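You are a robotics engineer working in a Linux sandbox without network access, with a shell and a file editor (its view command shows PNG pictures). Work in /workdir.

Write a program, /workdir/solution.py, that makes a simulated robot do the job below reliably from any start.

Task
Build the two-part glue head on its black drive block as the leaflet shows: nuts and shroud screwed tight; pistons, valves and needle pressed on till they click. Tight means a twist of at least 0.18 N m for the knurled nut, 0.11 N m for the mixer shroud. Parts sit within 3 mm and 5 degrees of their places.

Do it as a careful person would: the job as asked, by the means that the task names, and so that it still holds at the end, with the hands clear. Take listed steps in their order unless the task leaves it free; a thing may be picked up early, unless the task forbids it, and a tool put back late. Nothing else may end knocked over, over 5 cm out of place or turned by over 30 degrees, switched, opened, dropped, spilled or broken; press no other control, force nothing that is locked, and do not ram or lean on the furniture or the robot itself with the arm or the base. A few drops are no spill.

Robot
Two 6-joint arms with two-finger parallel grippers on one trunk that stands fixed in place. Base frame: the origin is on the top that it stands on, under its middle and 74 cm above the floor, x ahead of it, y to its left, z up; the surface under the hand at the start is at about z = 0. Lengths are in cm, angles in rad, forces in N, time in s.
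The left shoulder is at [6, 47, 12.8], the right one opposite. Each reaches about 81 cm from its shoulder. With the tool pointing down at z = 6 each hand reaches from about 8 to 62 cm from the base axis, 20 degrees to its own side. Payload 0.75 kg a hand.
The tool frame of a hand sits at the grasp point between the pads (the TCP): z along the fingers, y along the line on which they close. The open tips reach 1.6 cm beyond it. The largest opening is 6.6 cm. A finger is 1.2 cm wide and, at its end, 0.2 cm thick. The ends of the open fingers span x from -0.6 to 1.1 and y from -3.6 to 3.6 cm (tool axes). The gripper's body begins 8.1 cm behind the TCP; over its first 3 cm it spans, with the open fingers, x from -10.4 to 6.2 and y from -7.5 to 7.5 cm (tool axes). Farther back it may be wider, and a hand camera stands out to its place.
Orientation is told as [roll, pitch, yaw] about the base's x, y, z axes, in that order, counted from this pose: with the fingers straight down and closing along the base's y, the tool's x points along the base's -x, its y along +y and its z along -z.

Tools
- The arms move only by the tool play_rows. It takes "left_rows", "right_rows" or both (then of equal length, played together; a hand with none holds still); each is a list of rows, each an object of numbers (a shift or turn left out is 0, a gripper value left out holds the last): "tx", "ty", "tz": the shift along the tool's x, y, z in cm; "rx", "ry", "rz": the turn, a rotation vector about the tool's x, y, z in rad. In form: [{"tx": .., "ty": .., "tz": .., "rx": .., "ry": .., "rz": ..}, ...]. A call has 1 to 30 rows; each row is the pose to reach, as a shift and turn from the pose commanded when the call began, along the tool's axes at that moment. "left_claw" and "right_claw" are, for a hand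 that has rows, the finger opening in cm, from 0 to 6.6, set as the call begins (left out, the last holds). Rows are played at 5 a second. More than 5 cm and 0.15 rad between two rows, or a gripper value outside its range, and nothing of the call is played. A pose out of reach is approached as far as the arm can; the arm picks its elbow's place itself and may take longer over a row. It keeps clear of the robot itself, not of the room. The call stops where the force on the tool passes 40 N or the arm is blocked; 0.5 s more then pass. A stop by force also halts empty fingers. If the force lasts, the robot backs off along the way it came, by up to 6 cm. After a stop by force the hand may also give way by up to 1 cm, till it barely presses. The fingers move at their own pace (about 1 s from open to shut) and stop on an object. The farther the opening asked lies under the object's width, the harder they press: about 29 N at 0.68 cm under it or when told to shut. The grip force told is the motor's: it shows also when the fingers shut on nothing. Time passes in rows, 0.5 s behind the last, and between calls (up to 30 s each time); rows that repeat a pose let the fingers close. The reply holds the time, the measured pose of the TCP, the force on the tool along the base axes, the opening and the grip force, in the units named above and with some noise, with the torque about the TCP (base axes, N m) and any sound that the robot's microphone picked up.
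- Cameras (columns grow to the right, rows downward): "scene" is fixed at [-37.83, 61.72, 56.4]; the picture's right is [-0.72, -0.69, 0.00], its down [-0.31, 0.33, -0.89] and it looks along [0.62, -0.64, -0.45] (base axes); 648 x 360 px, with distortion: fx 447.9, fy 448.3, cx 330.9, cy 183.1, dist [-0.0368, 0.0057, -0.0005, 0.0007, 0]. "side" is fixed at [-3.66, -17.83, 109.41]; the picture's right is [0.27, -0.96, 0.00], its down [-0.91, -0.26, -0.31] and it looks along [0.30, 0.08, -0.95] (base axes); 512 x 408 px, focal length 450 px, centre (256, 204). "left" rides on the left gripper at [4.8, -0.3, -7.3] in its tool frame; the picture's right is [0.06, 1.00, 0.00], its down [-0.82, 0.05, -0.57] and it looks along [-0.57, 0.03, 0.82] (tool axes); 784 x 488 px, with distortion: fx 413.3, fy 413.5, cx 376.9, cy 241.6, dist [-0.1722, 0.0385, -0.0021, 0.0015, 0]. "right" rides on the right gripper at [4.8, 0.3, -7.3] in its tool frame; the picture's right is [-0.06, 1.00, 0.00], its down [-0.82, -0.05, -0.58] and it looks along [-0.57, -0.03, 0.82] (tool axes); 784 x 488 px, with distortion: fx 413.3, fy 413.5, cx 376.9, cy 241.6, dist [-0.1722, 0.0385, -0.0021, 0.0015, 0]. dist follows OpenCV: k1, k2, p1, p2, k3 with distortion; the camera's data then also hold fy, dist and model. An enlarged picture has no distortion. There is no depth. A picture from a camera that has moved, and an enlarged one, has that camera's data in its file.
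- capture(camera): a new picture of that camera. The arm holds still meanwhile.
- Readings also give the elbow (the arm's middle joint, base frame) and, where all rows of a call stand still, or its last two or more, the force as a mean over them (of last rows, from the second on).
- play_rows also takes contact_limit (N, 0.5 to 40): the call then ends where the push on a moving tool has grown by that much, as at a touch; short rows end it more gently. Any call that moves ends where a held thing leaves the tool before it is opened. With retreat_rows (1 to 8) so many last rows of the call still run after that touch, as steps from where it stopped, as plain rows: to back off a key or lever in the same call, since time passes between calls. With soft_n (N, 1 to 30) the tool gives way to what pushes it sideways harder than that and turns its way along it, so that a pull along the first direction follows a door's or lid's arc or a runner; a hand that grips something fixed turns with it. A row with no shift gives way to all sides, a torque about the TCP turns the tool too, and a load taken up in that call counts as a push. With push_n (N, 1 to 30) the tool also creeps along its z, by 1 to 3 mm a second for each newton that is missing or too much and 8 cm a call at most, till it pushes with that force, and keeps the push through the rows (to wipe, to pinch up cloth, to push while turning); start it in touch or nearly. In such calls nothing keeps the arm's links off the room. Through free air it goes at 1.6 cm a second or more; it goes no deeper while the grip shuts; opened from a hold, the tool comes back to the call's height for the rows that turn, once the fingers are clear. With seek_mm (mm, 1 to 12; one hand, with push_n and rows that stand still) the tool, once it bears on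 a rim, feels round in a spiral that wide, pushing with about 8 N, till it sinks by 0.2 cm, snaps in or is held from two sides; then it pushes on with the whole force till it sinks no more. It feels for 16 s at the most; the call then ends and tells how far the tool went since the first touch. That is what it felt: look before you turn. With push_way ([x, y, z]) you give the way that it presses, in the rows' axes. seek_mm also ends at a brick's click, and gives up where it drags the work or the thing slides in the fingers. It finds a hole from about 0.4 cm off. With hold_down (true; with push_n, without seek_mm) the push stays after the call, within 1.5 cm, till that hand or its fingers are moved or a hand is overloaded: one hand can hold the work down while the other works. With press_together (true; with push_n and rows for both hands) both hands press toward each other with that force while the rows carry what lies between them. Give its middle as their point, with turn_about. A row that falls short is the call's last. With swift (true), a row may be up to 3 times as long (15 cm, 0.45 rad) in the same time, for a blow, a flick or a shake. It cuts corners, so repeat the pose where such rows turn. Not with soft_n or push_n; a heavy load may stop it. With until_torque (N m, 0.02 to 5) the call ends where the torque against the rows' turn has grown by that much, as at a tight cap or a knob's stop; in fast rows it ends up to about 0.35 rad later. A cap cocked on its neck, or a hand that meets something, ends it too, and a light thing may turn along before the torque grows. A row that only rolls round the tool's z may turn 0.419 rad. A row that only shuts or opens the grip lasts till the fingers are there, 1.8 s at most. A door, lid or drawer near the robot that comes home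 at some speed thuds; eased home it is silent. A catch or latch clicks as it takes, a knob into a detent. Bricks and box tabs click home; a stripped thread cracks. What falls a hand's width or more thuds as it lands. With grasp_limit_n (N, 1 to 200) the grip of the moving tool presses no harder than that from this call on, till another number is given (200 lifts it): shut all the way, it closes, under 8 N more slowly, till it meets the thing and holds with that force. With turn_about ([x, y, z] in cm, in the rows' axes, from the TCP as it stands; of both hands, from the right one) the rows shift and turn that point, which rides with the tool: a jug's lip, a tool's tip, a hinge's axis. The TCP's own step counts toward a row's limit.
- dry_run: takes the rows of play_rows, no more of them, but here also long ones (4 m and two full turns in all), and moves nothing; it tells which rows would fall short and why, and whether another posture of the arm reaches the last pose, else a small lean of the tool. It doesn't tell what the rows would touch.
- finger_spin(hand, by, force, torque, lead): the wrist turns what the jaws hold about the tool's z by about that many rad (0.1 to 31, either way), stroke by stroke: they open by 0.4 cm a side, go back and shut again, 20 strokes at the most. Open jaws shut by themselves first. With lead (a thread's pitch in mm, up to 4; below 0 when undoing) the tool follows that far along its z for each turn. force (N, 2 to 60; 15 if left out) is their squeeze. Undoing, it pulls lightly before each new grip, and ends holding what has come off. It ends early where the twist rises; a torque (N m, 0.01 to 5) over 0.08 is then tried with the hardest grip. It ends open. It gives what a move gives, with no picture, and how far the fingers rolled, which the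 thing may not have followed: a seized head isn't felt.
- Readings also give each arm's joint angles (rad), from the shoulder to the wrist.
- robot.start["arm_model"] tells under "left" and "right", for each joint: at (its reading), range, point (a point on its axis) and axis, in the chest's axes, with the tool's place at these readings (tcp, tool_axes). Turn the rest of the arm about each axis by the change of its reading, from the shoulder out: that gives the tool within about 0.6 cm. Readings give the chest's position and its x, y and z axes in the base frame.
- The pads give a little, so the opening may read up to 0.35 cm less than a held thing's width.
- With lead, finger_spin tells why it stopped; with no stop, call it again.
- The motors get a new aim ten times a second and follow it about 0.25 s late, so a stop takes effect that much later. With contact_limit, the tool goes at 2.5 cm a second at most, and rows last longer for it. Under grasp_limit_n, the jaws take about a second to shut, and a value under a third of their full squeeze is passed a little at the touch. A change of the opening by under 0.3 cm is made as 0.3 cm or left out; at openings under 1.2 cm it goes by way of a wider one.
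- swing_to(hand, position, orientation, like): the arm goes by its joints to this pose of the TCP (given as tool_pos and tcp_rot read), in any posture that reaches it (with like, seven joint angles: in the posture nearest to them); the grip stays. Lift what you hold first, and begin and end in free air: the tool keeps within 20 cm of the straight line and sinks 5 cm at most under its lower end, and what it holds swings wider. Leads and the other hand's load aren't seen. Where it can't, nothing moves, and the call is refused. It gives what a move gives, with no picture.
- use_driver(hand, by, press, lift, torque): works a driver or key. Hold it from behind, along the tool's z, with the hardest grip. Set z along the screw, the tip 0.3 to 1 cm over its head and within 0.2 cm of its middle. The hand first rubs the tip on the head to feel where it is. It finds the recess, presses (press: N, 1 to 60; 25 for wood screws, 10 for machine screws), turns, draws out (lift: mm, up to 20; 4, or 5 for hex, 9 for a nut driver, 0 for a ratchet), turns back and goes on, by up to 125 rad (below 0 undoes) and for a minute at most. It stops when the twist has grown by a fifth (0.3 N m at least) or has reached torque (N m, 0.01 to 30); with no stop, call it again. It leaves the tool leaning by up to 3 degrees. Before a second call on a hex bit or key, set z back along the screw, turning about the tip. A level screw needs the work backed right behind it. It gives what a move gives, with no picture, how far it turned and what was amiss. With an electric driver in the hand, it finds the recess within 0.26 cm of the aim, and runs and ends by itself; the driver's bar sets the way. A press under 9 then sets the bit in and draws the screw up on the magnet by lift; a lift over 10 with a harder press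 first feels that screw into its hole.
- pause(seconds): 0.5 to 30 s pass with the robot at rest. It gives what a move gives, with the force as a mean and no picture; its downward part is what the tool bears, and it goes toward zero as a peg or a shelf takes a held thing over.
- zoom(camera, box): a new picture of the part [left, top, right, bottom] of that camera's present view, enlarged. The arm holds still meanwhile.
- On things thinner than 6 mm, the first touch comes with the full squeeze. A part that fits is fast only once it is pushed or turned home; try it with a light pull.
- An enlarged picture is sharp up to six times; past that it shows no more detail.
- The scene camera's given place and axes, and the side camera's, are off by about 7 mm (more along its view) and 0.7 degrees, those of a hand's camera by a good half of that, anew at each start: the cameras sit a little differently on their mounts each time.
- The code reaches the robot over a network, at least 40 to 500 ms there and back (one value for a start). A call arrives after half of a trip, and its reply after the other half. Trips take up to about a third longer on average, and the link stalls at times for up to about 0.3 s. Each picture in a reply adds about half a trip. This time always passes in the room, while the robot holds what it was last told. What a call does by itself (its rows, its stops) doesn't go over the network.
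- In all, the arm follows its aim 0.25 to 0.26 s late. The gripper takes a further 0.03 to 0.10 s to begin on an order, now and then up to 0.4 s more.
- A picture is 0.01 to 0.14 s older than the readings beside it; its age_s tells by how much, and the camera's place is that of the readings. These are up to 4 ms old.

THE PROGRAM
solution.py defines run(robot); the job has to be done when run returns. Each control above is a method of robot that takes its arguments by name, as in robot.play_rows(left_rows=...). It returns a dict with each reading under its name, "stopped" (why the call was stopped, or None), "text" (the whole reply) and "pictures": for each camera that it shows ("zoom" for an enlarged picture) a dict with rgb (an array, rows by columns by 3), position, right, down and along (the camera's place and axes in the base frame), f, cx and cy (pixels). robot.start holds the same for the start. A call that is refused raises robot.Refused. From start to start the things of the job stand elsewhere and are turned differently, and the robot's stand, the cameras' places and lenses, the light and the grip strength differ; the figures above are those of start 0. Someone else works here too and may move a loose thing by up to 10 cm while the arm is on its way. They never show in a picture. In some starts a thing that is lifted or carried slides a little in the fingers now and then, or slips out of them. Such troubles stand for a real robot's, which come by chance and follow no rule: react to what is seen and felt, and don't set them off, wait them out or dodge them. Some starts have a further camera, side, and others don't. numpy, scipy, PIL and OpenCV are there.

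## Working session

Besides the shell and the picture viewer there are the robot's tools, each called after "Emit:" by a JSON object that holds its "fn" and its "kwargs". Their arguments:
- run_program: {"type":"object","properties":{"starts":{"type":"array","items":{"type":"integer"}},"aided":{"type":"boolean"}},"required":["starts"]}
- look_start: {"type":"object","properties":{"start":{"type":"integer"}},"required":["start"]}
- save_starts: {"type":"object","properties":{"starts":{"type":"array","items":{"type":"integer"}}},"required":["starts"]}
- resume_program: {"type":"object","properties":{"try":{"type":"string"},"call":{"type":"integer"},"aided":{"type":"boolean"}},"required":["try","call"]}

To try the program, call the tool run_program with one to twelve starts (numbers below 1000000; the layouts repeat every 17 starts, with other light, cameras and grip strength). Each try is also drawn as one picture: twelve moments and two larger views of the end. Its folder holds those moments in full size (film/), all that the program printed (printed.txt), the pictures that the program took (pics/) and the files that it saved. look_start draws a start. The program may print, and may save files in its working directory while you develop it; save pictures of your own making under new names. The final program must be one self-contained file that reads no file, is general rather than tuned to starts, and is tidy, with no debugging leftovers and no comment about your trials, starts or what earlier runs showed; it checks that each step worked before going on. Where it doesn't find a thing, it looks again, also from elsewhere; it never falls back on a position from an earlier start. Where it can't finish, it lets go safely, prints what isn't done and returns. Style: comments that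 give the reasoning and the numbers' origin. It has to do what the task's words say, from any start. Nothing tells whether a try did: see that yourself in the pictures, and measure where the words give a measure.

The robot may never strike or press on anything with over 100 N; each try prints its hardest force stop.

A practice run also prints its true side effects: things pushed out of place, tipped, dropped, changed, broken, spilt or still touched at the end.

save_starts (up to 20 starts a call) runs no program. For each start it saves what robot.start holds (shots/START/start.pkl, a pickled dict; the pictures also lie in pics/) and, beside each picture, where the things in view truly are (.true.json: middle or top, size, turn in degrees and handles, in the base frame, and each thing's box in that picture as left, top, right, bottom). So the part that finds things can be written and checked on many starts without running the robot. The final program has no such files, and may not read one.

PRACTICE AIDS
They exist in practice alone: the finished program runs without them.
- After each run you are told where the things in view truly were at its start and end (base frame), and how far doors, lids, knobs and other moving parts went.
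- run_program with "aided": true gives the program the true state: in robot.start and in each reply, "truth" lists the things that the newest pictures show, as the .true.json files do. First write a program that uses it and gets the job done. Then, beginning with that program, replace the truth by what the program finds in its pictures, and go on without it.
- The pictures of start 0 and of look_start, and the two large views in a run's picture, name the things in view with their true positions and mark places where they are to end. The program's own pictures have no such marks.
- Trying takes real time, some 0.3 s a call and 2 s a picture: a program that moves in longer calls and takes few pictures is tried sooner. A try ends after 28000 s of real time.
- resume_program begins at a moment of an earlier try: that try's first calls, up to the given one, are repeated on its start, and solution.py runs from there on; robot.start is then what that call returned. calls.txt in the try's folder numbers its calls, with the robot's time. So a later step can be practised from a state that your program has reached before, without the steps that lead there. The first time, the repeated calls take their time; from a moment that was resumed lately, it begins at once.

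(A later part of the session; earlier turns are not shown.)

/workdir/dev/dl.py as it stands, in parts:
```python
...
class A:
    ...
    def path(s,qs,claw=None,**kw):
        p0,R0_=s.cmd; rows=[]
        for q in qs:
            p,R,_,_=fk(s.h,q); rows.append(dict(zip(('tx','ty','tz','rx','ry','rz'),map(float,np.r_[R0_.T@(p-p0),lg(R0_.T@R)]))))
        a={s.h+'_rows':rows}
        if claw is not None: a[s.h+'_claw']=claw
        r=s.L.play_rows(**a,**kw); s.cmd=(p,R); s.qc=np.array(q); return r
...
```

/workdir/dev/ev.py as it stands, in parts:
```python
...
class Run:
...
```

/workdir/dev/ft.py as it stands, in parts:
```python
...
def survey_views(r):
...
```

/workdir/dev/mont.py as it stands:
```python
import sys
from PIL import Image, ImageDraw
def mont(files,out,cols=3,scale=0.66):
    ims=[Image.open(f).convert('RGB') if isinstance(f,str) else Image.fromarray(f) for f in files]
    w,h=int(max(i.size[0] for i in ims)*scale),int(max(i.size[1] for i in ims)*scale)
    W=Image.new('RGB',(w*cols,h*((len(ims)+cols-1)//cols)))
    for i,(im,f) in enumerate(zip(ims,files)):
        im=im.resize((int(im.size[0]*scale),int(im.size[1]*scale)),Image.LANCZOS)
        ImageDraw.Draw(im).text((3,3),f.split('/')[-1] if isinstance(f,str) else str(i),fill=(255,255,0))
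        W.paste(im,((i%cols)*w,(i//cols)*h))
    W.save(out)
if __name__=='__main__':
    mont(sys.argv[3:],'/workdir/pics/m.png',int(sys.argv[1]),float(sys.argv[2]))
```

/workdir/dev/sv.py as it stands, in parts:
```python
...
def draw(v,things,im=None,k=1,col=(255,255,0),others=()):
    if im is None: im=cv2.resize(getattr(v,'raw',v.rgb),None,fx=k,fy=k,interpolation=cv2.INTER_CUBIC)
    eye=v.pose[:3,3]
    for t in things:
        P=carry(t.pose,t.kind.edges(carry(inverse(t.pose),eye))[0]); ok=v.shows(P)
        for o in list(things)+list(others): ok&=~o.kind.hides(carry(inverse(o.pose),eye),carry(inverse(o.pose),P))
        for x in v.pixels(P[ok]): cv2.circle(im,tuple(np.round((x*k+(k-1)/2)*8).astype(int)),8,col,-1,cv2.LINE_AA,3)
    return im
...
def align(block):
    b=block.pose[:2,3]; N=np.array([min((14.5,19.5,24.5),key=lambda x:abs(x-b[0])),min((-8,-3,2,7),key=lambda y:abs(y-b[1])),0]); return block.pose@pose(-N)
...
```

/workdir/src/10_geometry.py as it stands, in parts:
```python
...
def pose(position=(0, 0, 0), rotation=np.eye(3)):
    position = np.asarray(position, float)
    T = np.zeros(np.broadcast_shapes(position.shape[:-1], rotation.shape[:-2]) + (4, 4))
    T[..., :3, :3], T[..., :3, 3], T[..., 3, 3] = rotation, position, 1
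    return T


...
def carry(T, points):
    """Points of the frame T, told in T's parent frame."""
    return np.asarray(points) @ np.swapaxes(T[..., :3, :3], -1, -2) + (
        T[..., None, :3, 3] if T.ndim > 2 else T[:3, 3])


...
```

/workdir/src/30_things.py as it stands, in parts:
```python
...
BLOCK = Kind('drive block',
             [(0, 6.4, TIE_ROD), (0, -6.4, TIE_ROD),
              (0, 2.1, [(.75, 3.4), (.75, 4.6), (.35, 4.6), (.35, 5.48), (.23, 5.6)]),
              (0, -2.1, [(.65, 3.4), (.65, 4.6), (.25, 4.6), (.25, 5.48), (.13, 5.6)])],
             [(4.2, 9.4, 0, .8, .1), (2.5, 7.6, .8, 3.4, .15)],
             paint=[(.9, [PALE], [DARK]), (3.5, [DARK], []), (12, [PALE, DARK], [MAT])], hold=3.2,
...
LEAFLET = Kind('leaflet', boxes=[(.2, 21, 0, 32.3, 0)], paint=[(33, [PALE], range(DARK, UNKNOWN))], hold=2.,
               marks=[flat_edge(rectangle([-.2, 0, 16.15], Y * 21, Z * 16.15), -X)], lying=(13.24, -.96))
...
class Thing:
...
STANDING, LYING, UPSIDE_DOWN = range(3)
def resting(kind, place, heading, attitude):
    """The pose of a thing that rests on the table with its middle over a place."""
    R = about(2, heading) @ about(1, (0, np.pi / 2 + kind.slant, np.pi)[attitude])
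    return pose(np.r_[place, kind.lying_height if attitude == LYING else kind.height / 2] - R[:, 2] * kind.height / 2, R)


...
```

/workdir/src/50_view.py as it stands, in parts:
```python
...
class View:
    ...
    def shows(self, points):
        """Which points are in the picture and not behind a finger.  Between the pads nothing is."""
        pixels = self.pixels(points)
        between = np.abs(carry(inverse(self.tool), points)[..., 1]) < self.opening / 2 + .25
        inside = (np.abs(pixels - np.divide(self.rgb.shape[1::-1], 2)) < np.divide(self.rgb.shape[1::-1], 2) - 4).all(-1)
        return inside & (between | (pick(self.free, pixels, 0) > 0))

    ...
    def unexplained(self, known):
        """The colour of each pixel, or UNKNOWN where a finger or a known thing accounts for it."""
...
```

```bash
cd /workdir; cat src/20_arm.py src/35_room.py
```

```text
# ---------------------------------------------------------------- one arm

OPEN, TCP = 6.6, np.zeros(3)
TOUCH = 3.   # N: in free air the hand never seems to bear down this hard
ROW_KEYS = ('tx', 'ty', 'tz', 'rx', 'ry', 'rz')
# N m per rad by which each joint gives way, as the force readings show it.
STIFFNESS = np.array([43., 265, 227, 78, 37, 10.4])


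def gap(a, b):
    """Shift and turn, in base axes, from the pose b to the pose a."""
    return np.r_[a[:3, 3] - b[:3, 3], turn_of(a @ inverse(b))]


def plus(T, way):
    """The pose T after such a shift and turn."""
    return pose(T[:3, 3] + way[..., :3], turn(way[..., 3:]) @ T[:3, :3])


class Arm:
    """Moves one arm to true tool poses, in spite of its sag, friction and joint offsets."""

    def __init__(self, robot, side):
        self.robot, self.side = robot, side
        self.chain = self.true = Chain(side)   # as the robot takes the arm to be, and as it is
        # The camera in the tool's frame: as its pictures tell it, and as it truly sits.
        self.told_mount = self.mount = pose([4.79, .28 * self.chain.mirror, -7.31], about(2, .06 * self.chain.mirror)
                                            @ about(1, -.613) @ about(2, np.pi / 2))
        self.claw = OPEN
        self.clicked = False         # whether a part has been heard to snap home, and not to pop off again
        self.read(robot.start)
        self.rebase()

    def rebase(self):
        """Guesses the commanded pose, which rows start from but no reading tells: at first, and after a stop."""
        self.slack = np.zeros(6)     # where each joint stands in its friction band, -1 to 1
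        self.bias = np.zeros(6)      # lead of the commanded pose that the model doesn't explain
        self.aim = self.aim_for(self.q)
        self.checks = 0              # how many long moves have bettered the guess

    def read(self, reply):
        def value(name):
            return np.array(reply[f'{self.side}_{name}'], float)
        q = np.delete(value('joint angles'), 2)   # the third reading is no joint of this arm
        told = pose(value('tool_pos'), Rotation.from_euler('xyz', value('tcp_rot')).as_matrix() @ TOOL_DOWN)
        # The angles come in steps of 1.5 mrad, the position to 0.1 mm: use both.
        weight = np.repeat([100., 1000.], 3)
        self.q = q + np.linalg.lstsq(np.r_[self.chain.jacobian(q) * weight[:, None], np.eye(6) * 1600],
                                     np.r_[gap(told, self.chain.tool(q)) * weight, np.zeros(6)], rcond=None)[0]
        self.opening, self.force, self.torque = float(value('opening')), value('contact_force'), value('torque')
        self.reply = reply
        heard = str(reply.get('heard'))
        self.clicked = (self.clicked or 'snap' in heard or 'click' in heard) and 'pop' not in heard

    def tool(self, q=None):
        """The true tool pose, now or at the motor angles q."""
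        return self.true.tool(self.q if q is None else q)

    def solve(self, T):
        return self.true.solve(T)

    def drag(self, q):
        """Each joint's sag, and half the width of its friction band.

        Measured by moving to and fro in free air: the sag goes with the moment of the arm's weight,
        and so does the shoulder's friction.
        """
        elbow, wrist, T = self.chain.links(q + np.r_[np.zeros((1, 6)), 1e-4 * np.eye(6)])
        height = elbow[:, 2] + .3 * wrist[:, 2] + 1.2 * T[:, 2, 3]
        moment = (height[1:] - height[0]) / 1e-2
        return .021 * moment, np.array([2, 3.3 + 11 * abs(moment[1]), 6.5, 3.4, 3.6, 3]) / 1000

    def aim_for(self, q, slack=0.):
        """The pose to command so that the motors come to the angles q."""
        sag, friction = self.drag(q)
        return plus(self.chain.tool(q + sag + slack * friction), self.bias)

    def send(self, **arguments):
        try:
            self.read(self.robot.play_rows(**arguments))
        except self.robot.Refused as why:
            raise Trouble(f'the robot refused a move ({why})') from why

    def play(self, aims, claw=None, **options):
        """Plays commanded poses as rows, 30 to a call.  Tells whether all of them were played."""
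        rows, last = [], self.aim
        for aim in aims:   # rows may be 5 cm and 0.15 rad long
            step = gap(aim, last)
            count = int(max(np.linalg.norm(step[:3]) / 4.8, np.linalg.norm(step[3:]) / .145)) + 1
            rows += [plus(last, step * k / count) for k in range(1, count + 1)]
            last = aim
        for part in np.array_split(np.array(rows), -(-len(rows) // 30)):
            steps = inverse(self.aim) @ part
            arguments = {f'{self.side}_rows': [dict(zip(ROW_KEYS, map(float, row)))
                                               for row in np.c_[steps[:, :3, 3], turn_of(steps)]]}
            if claw is not None:
                self.claw = arguments[f'{self.side}_claw'] = float(np.clip(claw, 0, OPEN))
            self.send(**arguments, **options)
            self.aim, claw = part[-1], None
            if self.reply.get('stopped') or 'out of reach' in self.reply['text']:
                self.rebase()
                return False
        return True

    def follow(self, postures, pace=3.5, claw=None, free=True, **options):
        """Moves along a joint path in rows of about `pace` cm.  Tells whether it got to the end.

        The aim leads each joint by its sag and friction.  What is then left between aim and reading
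        in free air is kept as a bias for moves nearby; what is left on average, the guess was off by.
        """
        far = np.linalg.norm(gap(self.tool(postures[-1]), self.tool())[:3]) > 8
        if far:
            self.bias = np.zeros(6)
        aims, slack, q = [], self.slack, self.q
        for goal in postures:
            fine = np.linspace(q, goal, 9)
            T = self.chain.tool(fine)
            step = inverse(T[:-1]) @ T[1:]
            count = int(8 * max(np.linalg.norm(step[:, :3, 3], axis=1).max() / pace,
                                np.linalg.norm(turn_of(step), axis=1).max() / .125,
                                np.abs(fine[1] - fine[0]).max() / .16)) + 1
            for row in np.linspace(q, goal, count + 1)[1:]:
                slack = np.clip(slack + (goal - q) / count / .0012, -1, 1)
                aims.append(self.aim_for(row, slack))
            q = goal
        if not self.play(aims, claw, **options):
            return False
        self.slack = slack
        if free and self.bearing() < TOUCH:
            if far:
                self.checks += 1
                self.aim = plus(self.aim, gap(self.aim_for(self.q, slack), self.aim) * max(1 / (self.checks + .5), .2))
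            self.bias += gap(self.aim, self.aim_for(self.q, slack))
        return True

    def line(self, goal, step=1.):
        """Postures along the straight line from the present tool pose to the goal."""
        T = self.tool()
        way = gap(goal, T)
        share = np.linspace(0, 1, int(max(np.linalg.norm(way[:3]) / step, np.linalg.norm(way[3:]) / .1)) + 2)[1:, None]
        postures = self.solve(plus(T, share * way))
        if np.isnan(postures).any() or np.abs(np.diff(np.r_[[self.q], postures], axis=0)).max() > 1:
            raise Trouble('a straight move leaves the reach of the arm')
        return postures

    def slide(self, goal, pace=1.5, claw=None, **options):
        """Moves the tool straight to the goal through free air."""
        if not self.follow(self.line(goal, pace * .95), pace, claw, **options):
            raise Trouble('the hand met something')

    def miss(self, goal, point=TCP):
        """How far a point of the tool, and its turn, are from where the goal has them."""
        return gap(goal @ pose(point), self.tool() @ pose(point))

    def nudge(self, goal, point):
        """One small correction that puts sideways accuracy first.

        Turning a big joint round means crossing its whole friction band, which spoils more than it
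        mends; so those only go on the way they last went, and the others make up for them.
        """
        J = self.true.jacobian(self.q)
        J[:3] += np.cross(J[3:].T, self.tool()[:3, :3] @ point).T
        weight = np.diag([50., 50, 10, 150, 150, 150])
        one_way = np.sign(self.slack) * [0, 1, 1, 0, 1, 0]
        step = lsq_linear(np.r_[weight @ J, np.eye(6) * 60], np.r_[weight @ self.miss(goal, point), np.zeros(6)],
                          (np.where(one_way > 0, 0, -np.inf), np.where(one_way < 0, 0, np.inf))).x
        if not self.follow([self.q + step] * 2):
            raise Trouble('the hand met something')

    def creep(self, goal, within, point=TCP):
        """Comes down to the goal in ever smaller steps that each mend the last one's error, or till it touches."""
        miss = self.miss(goal, point)
        if np.hypot(*miss[:2]) > .35:
            self.slide(shifted(goal, Z * max(-miss[2] - .4, 1.3)))
        drop = -self.miss(goal, point)[2]
        if drop > .45:   # this sets all joints going the way of the descent
            self.slide(shifted(goal, Z * min(drop - .35, .6)))
        for tried in range(9):
            miss = self.miss(goal, point)
            log('creep', self, miss)  # DEV
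            within += .02 * (tried > 3)   # each step scatters by up to a millimetre of its own
            if np.hypot(*miss[:2]) < within and -miss[2] < .1 + within or self.bearing() > TOUCH:
                break
            self.nudge(shifted(goal, Z * np.clip(-miss[2] - .1, 0, .35 / 3 ** tried)), point)

    def arrive(self, goal, point=TCP):
        """Creeps to a goal, and starts over from just above it if that ends badly.  Tells whether it is there."""
        for attempt in range(3):
            drop = -self.miss(goal, point)[2]
            if attempt or drop < -.2:
                self.slide(shifted(goal, Z * max(drop + .9, 1.3)))
            self.creep(shifted(goal, .06 * attempt * Z), .08, point)
            if self.bearing() > TOUCH:
                self.relax()
            miss = self.miss(goal, point)
            if np.hypot(*miss[:2]) < .14 + .05 * attempt and abs(miss[2]) < .22 + .05 * attempt:
                return True
        return False

    def bearing(self):
        """With how many newtons, at the least, the hand bears down on something.

        The force reading is made of the joints' torques, as if it acted at the wrist.  What the shoulder
        gives beyond its own friction (measured while going down in free air) is good to a newton.
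        """
        axis = self.chain.jacobian(self.q)[3:, 1]
        lever = np.cross(axis, self.chain.links(self.q)[1] - self.chain.shoulder[:3, 3]) / 100
        friction = .26 + 61 * abs(self.drag(self.q)[0][1])
        return (lever @ self.force + axis @ self.torque + friction) / min(lever[2], -.2)

    def pushing(self, force, q, point):
        """The pose to command so that a point of the tool, held at the posture q, exerts a force."""
        load = np.r_[force, np.cross(self.tool(q)[:3, :3] @ point, force)]
        bend = self.chain.jacobian(q).T @ load / 100 / STIFFNESS
        return self.aim_for(q + bend, np.clip(bend / .01, -1, 1))

    def ramp(self, aim, rows):
        """Commanded poses that lead evenly from the present one to another."""
        return [plus(self.aim, gap(aim, self.aim) * k / rows) for k in range(1, rows + 1)]

    def press(self, force, goal, point, rows=3):
        """Pushes a point of the tool down with about this force, and steers it over the goal meanwhile."""
        miss = self.miss(goal, point)
        if self.bearing() > TOUCH:   # under load the arm drifts aside, and a thin part would buckle
            self.bias[:2] += np.clip(.7 * miss[:2], -.15, .15)
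        aim = self.pushing(-force * Z, self.solve(shifted(goal, -Z * miss[2])), point)
        self.play(self.ramp(aim, rows) + [aim])

    def relax(self):
        """Takes the strain out of the arm, so that it doesn't jump when the fingers open."""
        self.slack = np.zeros(6)
        self.play(self.ramp(self.aim_for(self.q), 2))

    def roll(self, angle, claw=None, wait=0, **options):
        """Turns the last joint alone, once the fingers have had `wait` rows to move.  Tells if it got there."""
        angles = np.r_[np.zeros(wait), np.linspace(0, angle, 2 + int(abs(angle) / .41))[1:]]
        arguments = {f'{self.side}_rows': [{'rz': float(value)} for value in angles]}
        if claw is not None:
            self.claw = arguments[f'{self.side}_claw'] = float(claw)
        self.send(**arguments, **options)
        self.aim = self.aim @ pose(rotation=about(2, angle))
        if self.reply.get('stopped'):
            self.rebase()
        return not self.reply.get('stopped')

    def grip(self, claw, rows=1, **options):
        self.play([self.aim] * rows, claw, **options)
# ---------------------------------------------------------------- keeping clear

def finger_balls():
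    """One shut finger as balls.  Rows: z, its two edges in x, its inner and outer face in y."""
    sections = np.array([[1.5, -.35, .85, 0, .2], [.6, -.6, 1.1, .08, .42], [-.5, -.9, 1.3, .2, .8],
                         [-2, -1.5, 1.7, .35, 1.4], [-4, -2.3, 2.3, .55, 2.2], [-7, -2.8, 2.8, .7, 2.7]])[::-1]
    balls = []
    for z in (1.5, 1., .5, 0, -.6, -1.3, -2.2, -3.3, -4.6, -6.2):
        x0, x1, inner, outer = (np.interp(z, sections[:, 0], column) for column in sections.T[1:])
        r = (outer - inner) / 2
        balls += [[x, inner + r, z, r] for x in np.linspace(x0 + r, x1 - r, 3)]
    return np.array(balls)


FINGER = finger_balls()
# The rail of the fingers, the camera on +x, the housing on -x and the wrist, each with 0.4 cm to spare.
HAND_BODY = np.array([[x, y, -9.3, 2.2] for x in (-1, .6) for y in np.linspace(-6.1, 6.1, 6)]
                     + [[4.9, 0, -8.3, 1.7], [3.2, 0, -10.5, 2], [-8.4, 0, -12, 3.7], [-4.4, 0, -12.5, 3.7],
                        [0, 0, -13, 4], [0, 0, -17, 4], [0, 0, -20.5, 4]])


JOINT_LEVERS = np.array([45., 45, 40, 18, 20, 9])   # cm that the hand sweeps per rad of each joint
CRUISING_HEIGHT = 8.   # clears the tallest loose part, wherever someone may have put it


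def arm_balls(arm, postures, opening, load):
    """For each posture, the middles of the balls that fill hand, load and forearm; and their radii."""
    balls = np.concatenate([FINGER, FINGER * [1, -1, 1, 1], HAND_BODY] + [load] * (load is not None))
    spread = np.r_[np.repeat([.5, -.5], len(FINGER)), np.zeros(len(balls) - 2 * len(FINGER))]
    elbow, wrist, T = arm.true.links(np.atleast_2d(postures))
    hand = carry(T, balls[:, :3]) + spread[:, None] * (T[:, :3, 1] * np.reshape(opening, (-1, 1)))[:, None]
    forearm = wrist[:, None] + np.linspace(.15, .9, 5)[:, None] * (elbow - wrist)[:, None]
    return np.concatenate([hand, forearm], 1), np.r_[balls[:, 3], [4] * 5]


class Room:
    """What the arms have to keep clear of: the table and a list of things."""

    def __init__(self, things):
        self.solids = [(inverse(thing.pose @ pose(centre)), np.array(half) - [r, r, 0], r, thing.margin,
                        carry(thing.pose, centre), np.linalg.norm(half))
                       for thing in things for centre, half, r in thing.kind.prisms]

    def distance(self, points, beyond=5.):
        """Distance of points from the nearest thing, exact up to `beyond`."""
        flat = points.reshape(-1, 3).astype(np.float32)
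        nearest = np.full(len(flat), beyond, np.float32)
        for to_local, half, r, margin, centre, size in self.solids:
            reach = size + margin + beyond
            near = np.flatnonzero(np.abs(flat[:, 2] - centre[2]) < reach)
            near = near[np.abs(flat[near, 1] - centre[1]) < reach]
            out = np.abs(carry(to_local, flat[near])) - half
            side = np.hypot(np.maximum(out[:, 0], 0), np.maximum(out[:, 1], 0)) - r - margin
            side += np.minimum(out[:, :2].max(1), 0)
            away = np.hypot(np.maximum(side, 0), np.maximum(out[:, 2], 0)) + np.minimum(np.maximum(side, out[:, 2]), 0)
            nearest[near] = np.minimum(nearest[near], away)
        return nearest.reshape(points.shape[:-1])

    def clearance(self, arm, postures, opening, load=None):
        """For each posture, the least room round hand, forearm and the balls of a load; 3 at most."""
        points, radii = arm_balls(arm, postures, opening, load)
        return np.minimum((np.minimum(self.distance(points, 7.), points[..., 2]) - radii).min(1), 3)

    def route(self, arm, goal, opening, load=None):
        """A joint path from where the arm stands to the goal, by way of a lazily checked road map."""
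        ends = np.array([arm.q, goal])
        random = np.random.default_rng(0)

        def lowest(postures):
            points, radii = arm_balls(arm, postures, opening, load)
            return (points[..., 2] - radii).min(1)

        at_ends, tight, low = arm.tool(ends), self.clearance(arm, ends, opening, load), lowest(ends)

        def passable(a, b):
            q = np.linspace(a, b, 3 + int(np.abs(b - a) @ JOINT_LEVERS / 1.2))
            # The arm cuts corners by up to 2 cm at speed; only near the ends may there be less room.
            from_ends = arm.tool(q)[:, None, :3, 3] - at_ends[:, :3, 3]
            height = np.minimum(low - 1.5 + np.linalg.norm(from_ends[..., :2], axis=2), CRUISING_HEIGHT).min(1)
            room = np.minimum(tight - .25 + .2 * np.linalg.norm(from_ends, axis=2), 2.2).min(1)
            return (lowest(q) > height).all() and (self.clearance(arm, q, opening, load) > room).all()

        if passable(*ends):
            return [goal]
        above = arm.solve(np.array([shifted(T, Z * up) for T in at_ends for up in (2, 5, 9, 14)]))
        nodes = np.r_[ends, above[joint_room(above) > 0]]
        blocked, checked = {(0, 1)}, set()
        for spread in (0, .15, .3, .5):
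            if spread:
                near = nodes[random.integers(min(len(nodes), 10), size=(2, 70))]
                more = near[0] + random.random((70, 1)) ** 2 * (near[1] - near[0]) + random.normal(0, spread, (70, 6))
                more = np.clip(more - [0, spread, 0, 0, 0, 0], JOINT_LOW, JOINT_HIGH)
                nodes = np.r_[nodes, more[self.clearance(arm, more, opening, load) > 2.4][:25]]
            length = np.linalg.norm((nodes[:, None] - nodes) * JOINT_LEVERS, axis=2) + 4
            for _ in range(150):
                for i, j in blocked:
                    length[i, j] = length[j, i] = 0
                before = dijkstra(length, indices=1, return_predecessors=True)[1]
                path = [0]
                while before[path[-1]] >= 0:
                    path.append(before[path[-1]])
                if path[-1] != 1:
                    break
                for leg in zip(path, path[1:]):
                    if leg not in checked and not passable(*nodes[list(leg)]):
                        blocked.add(leg)
                        break
                    checked.add(leg)
                else:
                    return list(nodes[path[1:]])
        raise Trouble('no free way for the arm')
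```

```bash
cd /workdir; cat src/40_grasps.py; cat exp/dev.py; cat dev/ft.py; cat dev/ev.py
```

```text
# ---------------------------------------------------------------- choosing grasps
# The fingers close across a part's axis, and the hand may lean against that axis by any angle.  A
# lying part is taken with a slanted hand, which is slanted the other way once the part is upright.

LEANS = np.radians([0, 12, 24, 35, 45, 55, 68, 90, 112, 125, 140, 180,
                    -12, -24, -35, -45, -55, -68, -90, -112, -125, -140])
SPARE = .7   # the least by which the fingers open wider than the part


class Grasp:
    """A way to hold a part: the tool's pose in the part's frame, and what speaks against it."""

    def __init__(self, frame, hold, pinch, width, cost, makeshift=False):
        R = frame @ TOOL_DOWN
        self.pose = pose(Z * hold - R @ pinch, R)
        self.hold, self.width, self.cost, self.makeshift = hold, width, cost, makeshift


def proper_grasps(kind):
    """The grasps in which a part can be built in."""
    if kind is MANIFOLD:   # by its sides, or from anywhere by its round boss
        holds = ([(heading, kind.hold, kind.width, 0) for heading in (np.pi / 2, -np.pi / 2)]
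                 + [(heading, 3.5, 2.56, 1.5) for heading in np.arange(0, 6.28, np.pi / 6)])
    else:
        holds = [(0, kind.hold, kind.width, 0)]
    # The part's axis passes through the middle of the pads, or nearer their tips if it lies low.
    # With a positive lean the camera is above the hand at the seat, and sees more.
    return [Grasp(about(2, heading) @ about(1, lean), hold, [across, 0, along], width,
                  cost + more + abs(np.sin(lean)) + .4 * (lean < 0))
            for heading, hold, width, cost in holds for across, along, more in ((.2, .9, 0), (.3, 1.2, .5))
            for lean in LEANS if kind is not MANIFOLD or abs(lean) < 1]


def makeshift_grasps(arms, room, kind, where):
    """Grasps that only take a lying part out of a tight corner: off its middle, askew or by its ends.

    They are found by drawing many at random, and again near the best of those.
    """
    first, last = (.4, .9) if kind is NEEDLE else (.5, kind.height - .4)
    by_ends = kind is not NEEDLE and kind.height + SPARE < OPEN

    def grasp(draw):
        hold, skew, lean, across, along, side, way = draw
        hold, skew, width = first + hold * (last - first), skew - .5, max(kind.width, kind.foot)
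        if by_ends and way > .7:
            hold, skew, width = kind.height / 2, skew / 2 + np.pi / 2, kind.height
        frame = about(0, skew) @ about(1, (.6 + 1.95 * lean) * (1 if side > .5 else -1))
        askew = min(abs(skew), abs(skew - np.pi / 2))
        return Grasp(frame, hold, [.65 * across - .05, 0, 1 + .35 * along], width + 1.6 * askew, 1 + 2 * askew, True)

    draws = CHANCE.random((400, 7))
    for spread in .15, .08, .04, 0:
        grasps = [grasp(draw) for draw in draws]
        costs = Station(arms, room, grasps, kind, where, least=-3).costs.min(0) + [g.cost for g in grasps]
        best = np.argsort(costs)[:15]
        draws = np.r_[draws[best], np.clip(np.repeat(draws[best], 12, 0) + CHANCE.normal(0, spread, (180, 7)), 0, 1)]
    return [grasps[i] for i in best]


def rolls_of(kind, where, step):
    """The poses of a part that look the same, as far as a grasp can make use of them, and their costs."""
    if kind is MANIFOLD:
        angles = costs = np.zeros(1)
    elif is_lying(where):   # the fingers have to close nearly level
        slopes = np.tile([0, .15, -.15, .3, -.3], 2)
        angles, costs = np.arctan2(where[2, 1], where[2, 0]) + np.repeat([0, np.pi], 5) + slopes, 3 * np.abs(slopes)
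    else:
        angles = np.arange(0, 6.28, step)
        costs = 0 * angles
    return where @ pose(rotation=about(2, angles)), costs


def reach_costs(arm, room, tools, openings, rise, least):
    """What speaks against coming straight down to each tool pose from `rise` above; inf if it can't be done."""
    costs = np.full(len(tools), np.inf)
    good = np.flatnonzero(tools[:, 2, 2] < -.3)
    q = arm.solve(np.array([shifted(tools[good], Z * up) for up in np.linspace(0, rise, 3)]))
    joints = joint_room(q).min(0)
    fine = (joints > 0) & (np.nan_to_num(np.abs(np.diff(q, axis=0))).max((0, 2), initial=0) < .6)
    if fine.any():
        good, q, joints = good[fine], q[:, fine], joints[fine]
        clear = np.min([room.clearance(arm, level, openings[good]) for level in q]
                       + [room.clearance(arm, q[0], openings[good] - SPARE)], axis=0)
        # Near the stretched arm and the straight wrist, small steps of the tool are large ones of the joints.
        awkward = (np.maximum(1 - joints / .06, 0) + np.maximum(1 - q[0, :, 2], 0) * 2
                   + np.maximum(.6 - q[0, :, 4], 0) * 2 + np.abs(q[0, :, 3]) * .15 + np.abs(q[0, :, 5]) * .05)
        tight = .5 / (np.maximum(clear, 0) + .15) - 40 * np.minimum(clear, 0)
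        costs[good] = np.where(clear > least, awkward + tight, np.inf)
    return costs


class Station:
    """A pose at which a part is taken or left.  For each arm and grasp: its cost, and how the part is rolled.

    A clearance just under nothing only eats into the margins, and is let pass as a last resort.
    whim adds chance costs of up to that size, by which the hand comes from another side.
    """

    def __init__(self, arms, room, grasps, kind, where, rise=0., step=.2, least=-.15, whim=0.):
        self.pose = where
        # High enough for the fingertips to clear the part's highest point.
        self.rise = max(rise, 2.2 + max(where[2, 2] * (end - kind.hold) for end in (0, kind.height))
                        + kind.width / 2 * is_lying(where))
        rolls, slopes = rolls_of(kind, where, step)
        usable = [i for i, grasp in enumerate(grasps) if is_lying(where) or not grasp.makeshift]
        tools = np.concatenate([rolls @ grasps[i].pose for i in usable])
        openings = np.repeat([grasps[i].width + SPARE for i in usable], len(rolls))
        costs = np.full((len(arms), len(grasps), len(rolls)), np.inf)
        costs[:, usable] = np.reshape([reach_costs(arm, room, tools, openings, self.rise, least) for arm in arms],
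                                      (len(arms), -1, len(rolls))) + slopes
        costs += whim / 2 * (CHANCE.random((len(arms), len(grasps), 1)) + CHANCE.random((len(arms), 1, len(rolls))))
        self.costs, self.rolled = costs.min(2), rolls[costs.argmin(2)]


def stopovers(room, kind, lying):
    """Free places on the table at which a part can change hands or be taken anew."""
    grid = np.array([[x, y, .6] for x in np.arange(13, 40., 1.5) for y in np.arange(-39, 39.1, 1.5)])
    size = 7.6 if kind is MANIFOLD else max(kind.height * lying, kind.width) / 2
    spare = room.distance(grid, 14.) - size
    best = {np.argmax(np.minimum(spare, 6) - .2 * np.linalg.norm(grid[:, :2] - wish, axis=1))
            for wish in ([24, 15], [24, -15], [31, 0], [24, 30], [24, -30])}
    return [resting(kind, grid[i, :2], heading, lying) for i in best if spare[i] > 1.5
            for heading in (np.arange(0, 6.28, np.pi / 3) if lying or kind is MANIFOLD else [0])]


class Carry:
    """The first leg of the cheapest way that takes a part from where it is to its seat.

    Setting it down on the way costs as much as a quite awkward grasp, and more if it is laid down, as
    it may roll.  If the seat isn't ready yet, `later` is the room as it will be by then, and the part
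    only goes to a stopover.
    """

    def __init__(self, arms, room, kind, where, seat, rise, later=None, whim=0.):
        grasps = proper_grasps(kind)
        start = Station(arms, room, grasps, kind, where, whim=whim)
        if is_lying(where) and kind is not MANIFOLD and start.costs.min() > 4:
            grasps += makeshift_grasps(arms, room, kind, where)
            start = Station(arms, room, grasps, kind, where, whim=whim)
        stations, tolls = [start, Station(arms, later or room, grasps, kind, seat, rise, whim=whim)], [0, 0]
        stations[1].costs += kind.fussy * np.hypot(*np.array([grasp.pose[2, :2] for grasp in grasps]).T)
        for lying, toll in (None, 0), (False, 4.), (True, 6.):
            if lying is not None and not (lying and kind is MANIFOLD):
                more = [Station(arms, later or room, grasps, kind, place, step=.4)
                        for place in stopovers(later or room, kind, lying)]
                stations, tolls = stations + more, tolls + [toll] * len(more)
            costs = np.array([station.costs for station in stations])
            legs = (costs[:, None] + costs + [grasp.cost for grasp in grasps]).reshape(len(costs), len(costs), -1)
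            lengths = legs.min(2) + np.array(tolls)
            lengths[:, 0] = np.inf
            totals = lengths[0] + dijkstra(lengths.T, indices=1)
            if later:
                totals[1] = np.inf
            to = totals.argmin()
            if totals[to] < 7 + toll or np.isinf(start.costs).all():
                break
        arm, grasp = np.unravel_index(legs[0, to].argmin(), start.costs.shape)
        self.cost, self.arm, self.grasp, self.to_seat = totals[to], arms[arm], grasps[grasp], to == 1
        self.start, self.goal = start.rolled[arm, grasp], stations[to].rolled[arm, grasp]
        self.lift, self.rise, self.start_cost = start.rise, stations[to].rise, start.costs.min()
        self.c = start.costs[arm, grasp], stations[to].costs[arm, grasp]  # DEV
# development logging (appended to the program while developing)
import sys,time,traceback,pickle,os
np.set_printoptions(precision=2,suppress=True,linewidth=220)
class Rec:
    def __init__(s,robot): s.r=robot; s.start=robot.start; s.Refused=robot.Refused; s.n=0; s.truth=[]; s.clock=0; s.calls=[]
    def __getattr__(s,name):
        def f(**k):
            r=getattr(s.r,name)(**k); s.n+=1; s.clock=r.get('clock',s.clock)
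            if name in('capture','zoom'): s.truth=r.get('truth') or []; s.npic=s.n
            s.calls.append((name,k,{a:b for a,b in r.items() if a not in('pictures','truth','text')}))
            x=[l[:110] for l in r['text'].split('\n') if 'heard' in l or 'stopped' in l or 'out of reach' in l]
            if x and 'torque grew' not in x[0]: out('   !',*x)
            return r
        return f
LOG=None; REC=None; JOB=None; EVENTS=[]; SUMMARY=[]
def out(*a):
    print(REC.n if REC else 0,*a,file=LOG,flush=True)
def aligned():
    B=JOB.cell.block.pose; b=B[:2,3]; N=np.array([min((14.5,19.5,24.5),key=lambda x:abs(x-b[0])),min((-8,-3,2,7),key=lambda y:abs(y-b[1])),0]); return B@pose(-N)
def truth_of(kind,where):
    t=[o for o in REC.truth if o['name']==kind.name]
    if not t or JOB.cell.block is None: return None,None
    m=Thing(kind,where).middle; A=aligned(); o=min(t,key=lambda o:np.linalg.norm(carry(A,o['centre'])-m)); return m-carry(A,o['centre']),o
def versus(kind,where):
    e,o=truth_of(kind,where)
    return '' if o is None else 'err %s tilt %.0f/%s'%(e,np.degrees(np.arccos(where[2,2])),o['tilt'])
def state(view):
    a=view.arm; return dict(n=view.n,side=a.side,q=view.q,opening=view.opening,true=(a.true.offsets,a.true.upper,a.true.fore,a.true.shoulder),mount=a.mount,things=[(t.kind.name,t.pose) for t in JOB.cell.things],truth=view.truth)
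def lean_of(G): return np.degrees(np.arccos(-G[2,2]))*np.sign(G[2,0]+1e-9)
def log(what,*a):
    if what=='picture':
        arm,view=a; view.n=REC.n; view.truth=REC.truth; d=gap(arm.tool(view.q),arm.tool()); EVENTS.append(('picture',state(view),d))
    elif what in('first','cal'): out(what,a[0] and 'q %.2f a %.0f'%(a[0].quality,a[0].amount))
    elif what=='recal': out(what,len(a[0]),np.percentile(a[0],[50,90,100]))
    elif what=='find': out(what,a[0].name,'; '.join('%s z%.1f c%.2f q%.2f s%.2f'%(Thing(a[0],f.pose).middle[:2],f.pose[2,2],f.colour,f.quality,f.score) for f in a[1][:2]))
    elif what=='surveyed': out('surveyed at',REC.clock,'block',a[0].cell.block.pose[:2,3],'cpu %.0f'%time.process_time())
    elif what=='plan':
        part,c=a; out('PLAN',part.kind.name,part.middle,c.arm.side,'lean %.0f'%lean_of(c.grasp.pose),'*'*c.grasp.makeshift,'cost %.1f (%.1f %.1f)'%(c.cost,*c.c),'seat' if c.to_seat else ('stand' if c.goal[2,2]>.7 else 'lay',c.goal[:2,3]))
    elif what in('before','in hand','anchor','flipped','seated'):
        part,fit,view=a; m=getattr(fit,'motion',np.zeros(6)); col=getattr(fit,'colour',None)
        out(' ',what,'q %.2f a %.0f'%(fit.quality,fit.amount),m[:3],np.degrees(m[3:]).round(1),versus(part.kind,fit.pose),'' if col is None else 'c %.2f'%col)
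        EVENTS.append((what,state(view),dict(kind=part.kind.name,prior=fit.thing.pose,pose=fit.pose,frame=fit.frame,play=fit.play,quality=fit.quality,others=[(t.kind.name,t.pose) for t in fit.others])))
    elif what=='gripped': part,arm,tool=a; out('  gripped',arm.opening,gap(arm.tool(),tool)[:3],'B %.0f'%arm.bearing())
    elif what in('stroke','twist'): part,arm,tool,x=a; out('   ',what,'%.2f tw %.2f'%(x,-arm.torque@arm.tool()[:3,2]),-arm.miss(tool,Z)[:3],arm.opening)
    elif what=='creep': EVENTS.append(('creep',dict(n=REC.n),(a[1],a[0].bearing(),a[0].bias.copy())))
    elif what=='trouble': out('TROUBLE',repr(a[0])); SUMMARY.append('%d:%s'%(REC.n,str(a[0])[:28]))
    elif what=='done': out('DONE',a[1].kind.name,REC.clock)
    elif len(a)==4 and isinstance(a[1],Arm):
        part,arm,goal,foot=a; m=-arm.miss(goal,foot); out('   ',what,m[:3],np.degrees(m[3:5]).round(1),'B %.0f'%arm.bearing(),arm.opening,'CLICK'*arm.clicked)
    else: out(what,*a)
_run,_Job=run,Job
class Job(_Job):
    def __init__(s,robot):
        global JOB; JOB=s; _Job.__init__(s,robot)
def run(robot):
    global LOG,REC
    LOG=open('log.txt','w'); REC=Rec(robot)
    try: _run(REC)
    except Exception: traceback.print_exc(file=LOG); SUMMARY.append(traceback.format_exc()[-200:])
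    finally:
        pickle.dump((EVENTS,REC.calls),open('events.pkl','wb')); LOG.flush()
        print('done',sum(bool(p and p.home) for p in JOB.parts()),'calls',REC.n,'cpu %.0f'%time.process_time(),'|'.join(SUMMARY)[:400])
"""offline finder test on the survey views of finished runs: ft.py 'PAT' [kind]"""
from ev import *
def survey_views(r):
    pics=[e for e in r.E if e[0]=='picture']
    first=[e for e in r.E if e[0]=='before'][0][1]['n'] if any(e[0]=='before' for e in r.E) else pics[-1][1]['n']
    V=[]
    for e in pics:
        n=e[1]['n']
        if n>=first: break
        try: v=r.view(n,cal=first)
        except IndexError: v=r.view(n,cal=[p[1]['n'] for p in pics if p[1]['side']==e[1]['side']][-1])
        v.n=n; V.append(v)
    things=r.view(first).things
    T={}
    for v in V:
        for o in v.truth: T[(o['name'],tuple(round(x) for x in o['centre']))]=o
    return V,things,list(T.values())
if __name__=='__main__':
  for d in sorted(sum((glob.glob('/workdir/runs/'+p) for p in sys.argv[1].split()),[])):
    r=Run(os.path.basename(d)); V,things,T=survey_views(r)
    block=[t for t in things if t.kind is BLOCK][0]; A=align(block)
    V=[v for v in V if v.pose[2,3]>31.5][:16]
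    for t in things:
        if t.kind is LEAFLET: t.margin=1.
    out=[]
    for k in TO_FIND[2:]:
        if len(sys.argv)>2 and sys.argv[2] not in k.name or k.name in[o[0] for o in out]: continue
        known=[t for t in things if t.kind not in TO_FIND[TO_FIND.index(k):]]
        true=[carry(A,o['centre']) for o in T if o['name']==k.name]
        fits=find(k,V,known)
        ok=[min(np.linalg.norm(Thing(k,f.pose).middle-c) for c in true)<.6 for f in fits]
        good=[max([f.score for f in fits if np.linalg.norm(Thing(k,f.pose).middle-c)<.6],default=0) for c in true]
        far=[f.score for f in fits if min(np.linalg.norm(Thing(k,f.pose).middle-c) for c in true)>1.5]
        out.append((k.name,min(good),max(far,default=0)))
    print(d[-11:],len(V),' '.join('%s %.2f/%.2f%s'%(n.split()[-1][:4] if 'pist' not in n else n[:3],g,b,'!'*int(g<max(b+.1,.75))) for n,g,b in out),flush=True)
"""offline access to a run's events and pictures"""
from sv import *
import os
KINDS.update({k.name:k for k in(BLOCK,POST,STAND)})
class Run:
    def __init__(s,name):
        s.d=glob.glob(f'/workdir/runs/{name}')[0]; s.E,s.calls=pickle.load(open(s.d+'/events.pkl','rb'))
        fs=sorted((f for f in glob.glob(s.d+'/pics/*.png') if not os.path.basename(f).startswith('000')),key=lambda f:int(os.path.basename(f).split('_')[0]))
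        s.files=dict(zip([i+1 for i,c in enumerate(s.calls) if c[0] in('capture','zoom')],fs))
    def event(s,n,what=None): return [e for e in s.E if e[1]['n']==n and e[0]!='creep' and (what is None or e[0]==what)][-1]
    def view(s,n,cal=None):
        st=s.event(n)[1]; c=st if cal is None else [e[1] for e in s.E if e[1].get('side')==st['side'] and e[1]['n']>=cal][0]
        a=mkarms(0)[st['side']]; a.true=Chain(a.side); a.true.offsets,a.true.upper,a.true.fore,a.true.shoulder=c['true']; a.mount=c['mount']
        v=loadview(a,s.files[n],st['opening']); v.things=[Thing(KINDS[k],p) for k,p in st['things']]; v.truth=st['truth']; return v
    def show(s,n,k=1,what=None,box=None,key='pose'):
        v=s.view(n); T=[Thing(KINDS[e[2]['kind']],e[2][key]) for e in s.E if e[1]['n']==n and e[0] not in('picture','creep') and (what is None or e[0]==what)]
        im=draw(v,T,k=k); cv2.putText(im,str(n),(5,20),0,.7,(255,0,255),2)
        return im if box is None else im[int(box[1]*k):int(box[3]*k),int(box[0]*k):int(box[2]*k)]
if __name__=='__main__':
    r=Run(sys.argv[1]); mont([r.show(int(n)) for n in sys.argv[4:]],'/tmp/a.png',int(sys.argv[2]),float(sys.argv[3]))
```

```bash
cd /workdir/dev; cat sv.py | head -50; cat > lt.py <<'EOF'
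"""offline leaflet finder test"""
from ft import *
import time
def load(d):
    r=Run(os.path.basename(d)); V,things,T=survey_views(r)
    block=[t for t in things if t.kind is BLOCK][0]; A=align(block)
    V=[v for v in V if v.pose[2,3]>31.5]
    # survey views only: 6 per arm
    L=[v for v in V if v.arm.side=='left']; 
    o=[o for o in T if 'leaflet' in o['name']]
    return r,V,things,T,block,A,o
if __name__=='__main__':
  for d in sorted(sum((glob.glob('/workdir/runs/'+p) for p in sys.argv[1].split()),[])):
    r,V,things,T,block,A,o=load(d)
    print(d[-11:],[(v.n,v.arm.side[0]) for v in V][:20],o[:1])
EOF
OMP_NUM_THREADS=1 python3 lt.py '032_start3[4-8]'
```

```text
"""offline access to the survey pictures"""
import sys,glob,pickle,json,time; sys.path[:0]=['/workdir','/workdir/dev']; sys.dont_write_bytecode=True
from solution import *
from PIL import Image
from mont import mont
np.set_printoptions(precision=2,suppress=True,linewidth=200)
KINDS={k.name:k for k in(LARGE_PISTON,SMALL_PISTON,RESIN_BARREL,HARDENER_BARREL,MANIFOLD,NUT,VALVE,MIXER,SHROUD,NEEDLE,PEG_BOARD,LEAFLET)}
def mkarms(n):
    class R: start=pickle.load(open(f'/workdir/shots/{n%17}/start.pkl','rb'))
    return {h:Arm(R,h) for h in('left','right')}
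def loadview(arm,f,opening=6.6):
    p=json.load(open(f[:-4]+'.json')); p['rgb']=np.array(Image.open(f).convert('RGB')); arm.opening=opening; v=View(arm,p); v.name=f; v.raw=p['rgb']; return v
def survey(n,run='023'):
    d=f'/workdir/runs/{run}_start{n}'; S=pickle.load(open(d+'/shots.pkl','rb')); A=mkarms(n); fs=[f for f in sorted(glob.glob(d+'/pics/*.png')) if '/000' not in f]; V=[]; T={}
    for (h,tag,p,truth,q),f in zip(S,fs):
        v=loadview(A[h],f); v.tag=tag; V.append(v)
        for o in truth or []: T[(o['name'],tuple(round(x) for x in o['centre']))]=o
    return A,V,list(T.values())
def draw(v,things,im=None,k=1,col=(255,255,0),others=()):
    if im is None: im=cv2.resize(getattr(v,'raw',v.rgb),None,fx=k,fy=k,interpolation=cv2.INTER_CUBIC)
    eye=v.pose[:3,3]
    for t in things:
        P=carry(t.pose,t.kind.edges(carry(inverse(t.pose),eye))[0]); ok=v.shows(P)
        for o in list(things)+list(others): ok&=~o.kind.hides(carry(inverse(o.pose),eye),carry(inverse(o.pose),P))
        for x in v.pixels(P[ok]): cv2.circle(im,tuple(np.round((x*k+(k-1)/2)*8).astype(int)),8,col,-1,cv2.LINE_AA,3)
    return im
PAL=np.array([[0,90,90],[255,255,255],[40,40,40],[0,60,255],[220,0,0],[255,140,0],[255,255,0],[0,255,0],[130,100,130]],np.uint8)
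def calibrated(n):
    A,V,T=survey(n); c,B=pickle.load(open(f'/workdir/dev/cal/{n}.pkl','rb'))
    for h,a in A.items(): a.true,a.mount=c[h]
    for v in V: v.place()
    return A,V,T,Thing(BLOCK,B)
def align(block):
    b=block.pose[:2,3]; N=np.array([min((14.5,19.5,24.5),key=lambda x:abs(x-b[0])),min((-8,-3,2,7),key=lambda y:abs(y-b[1])),0]); return block.pose@pose(-N)
def true_things(T,block=None):
    out=[]
    for o in T:
        if o['name'] in KINDS:
            k=KINDS[o['name']]; c=np.array(o['centre']); yaw=np.radians(o['yaw']); ly=o['tilt']>30 or k is LEAFLET
            P=resting(k,c[:2],yaw+np.pi if ly and k is not LEAFLET else yaw+np.pi/2,int(ly))
            if k not in(PEG_BOARD,LEAFLET): P[2,3]+=c[2]-carry(P,Z*k.height/2)[2] if c[2]-carry(P,Z*k.height/2)[2]>.2 else 0
            out.append(Thing(k,P if block is None else align(block)@P))
    return out
032_start34 [(2, 'l'), (16, 'l'), (18, 'l'), (20, 'l'), (22, 'l'), (24, 'l'), (26, 'l'), (29, 'r'), (43, 'r'), (45, 'r'), (47, 'r'), (49, 'r'), (51, 'r'), (53, 'r'), (70, 'r'), (73, 'l'), (76, 'r'), (82, 'r')] [{'name': 'leaflet', 'centre': [55.3, 2.9, 13.3], 'size': [42.0, 19.3, 26.5], 'yaw': -90.0, 'tilt': 0, 'foot_top_z': [0.0, 26.5]}]
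032_start35 [(2, 'l'), (16, 'l'), (18, 'l'), (20, 'l'), (22, 'l'), (24, 'l'), (26, 'l'), (29, 'r'), (43, 'r'), (45, 'r'), (47, 'r'), (49, 'r'), (51, 'r'), (53, 'r'), (58, 'l'), (60, 'l'), (63, 'r')] [{'name': 'leaflet', 'centre': [54.3, 7.5, 13.3], 'size': [42.0, 19.3, 26.5], 'yaw': -94.0, 'tilt': 0, 'foot_top_z': [0.0, 26.5]}]
032_start36 [(2, 'l'), (16, 'l'), (18, 'l'), (20, 'l'), (22, 'l'), (24, 'l'), (26, 'l'), (29, 'r'), (43, 'r'), (45, 'r'), (47, 'r'), (49, 'r'), (51, 'r'), (53, 'r'), (61, 'r')] [{'name': 'leaflet', 'centre': [49.0, 9.8, 13.3], 'size': [42.0, 19.3, 26.5], 'yaw': -97.0, 'tilt': 0, 'foot_top_z': [0.0, 26.5]}]
032_start37 [(3, 'l'), (17, 'l'), (19, 'l'), (21, 'l'), (23, 'l'), (25, 'l'), (27, 'l'), (30, 'r'), (44, 'r'), (46, 'r'), (48, 'r'), (50, 'r'), (52, 'r'), (54, 'r'), (60, 'r')] [{'name': 'leaflet', 'centre': [56.1, 6.8, 13.3], 'size': [42.0, 19.3, 26.5], 'yaw': -85.0, 'tilt': 0, 'foot_top_z': [0.0, 26.5]}]
032_start38 [(3, 'l'), (17, 'l'), (19, 'l'), (21, 'l'), (23, 'l'), (25, 'l'), (27, 'l'), (30, 'r'), (44, 'r'), (46, 'r'), (48, 'r'), (50, 'r'), (52, 'r'), (54, 'r')] [{'name': 'leaflet', 'centre': [53.7, -2.7, 13.3], 'size': [42.0, 19.3, 26.5], 'yaw': -85.0, 'tilt': 0, 'foot_top_z': [0.0, 26.5]}]
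```

```bash
cd /workdir/dev; cat > lt.py <<'EOF'
"""offline leaflet finder test"""
from ft import *
import time
def load(d):
    r=Run(os.path.basename(d)); V,things,T=survey_views(r)
    block=[t for t in things if t.kind is BLOCK][0]; A=align(block)
    V=[v for v in V if v.pose[2,3]>31.5]
    L=[v for v in V if v.arm.side=='left' and v.n<40]; R=[v for v in V if v.arm.side=='right' and v.n<70]
    def six(W):
        for i in range(len(W)-5):
            if all(W[j+1].n-W[j].n<=4 for j in range(i,i+5)) and i>0: return W[i:i+6]
    V=six(L)+six(R)
    o=[o for o in T if 'leaflet' in o['name']][0]
    P=A@resting(LEAFLET,np.array(o['centre'][:2]),np.radians(o['yaw']+90),LYING)
    return r,V,things,T,block,A,P
if __name__=='__main__':
    r,V,things,T,block,A,P=load('/workdir/runs/'+sys.argv[1])
    t=Thing(LEAFLET,P); print(P,t.middle)
    ims=[]
    for v in V:
        if v.shows(carry(P,LEAFLET.rims[:,0])).sum()>5:
            ims+=[draw(v,[t]),PAL[v.unexplained([block])]]
    mont(ims,'/tmp/a.png',4,.5)
EOF
OMP_NUM_THREADS=1 python3 lt.py 032_start38
```

```text
[[ 0.82 -0.09  0.57 43.77]
 [ 0.07  1.    0.05 -3.37]
 [-0.57  0.    0.82  0.01]
 [ 0.    0.    0.    1.  ]] [53.   -2.54 13.24]
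```

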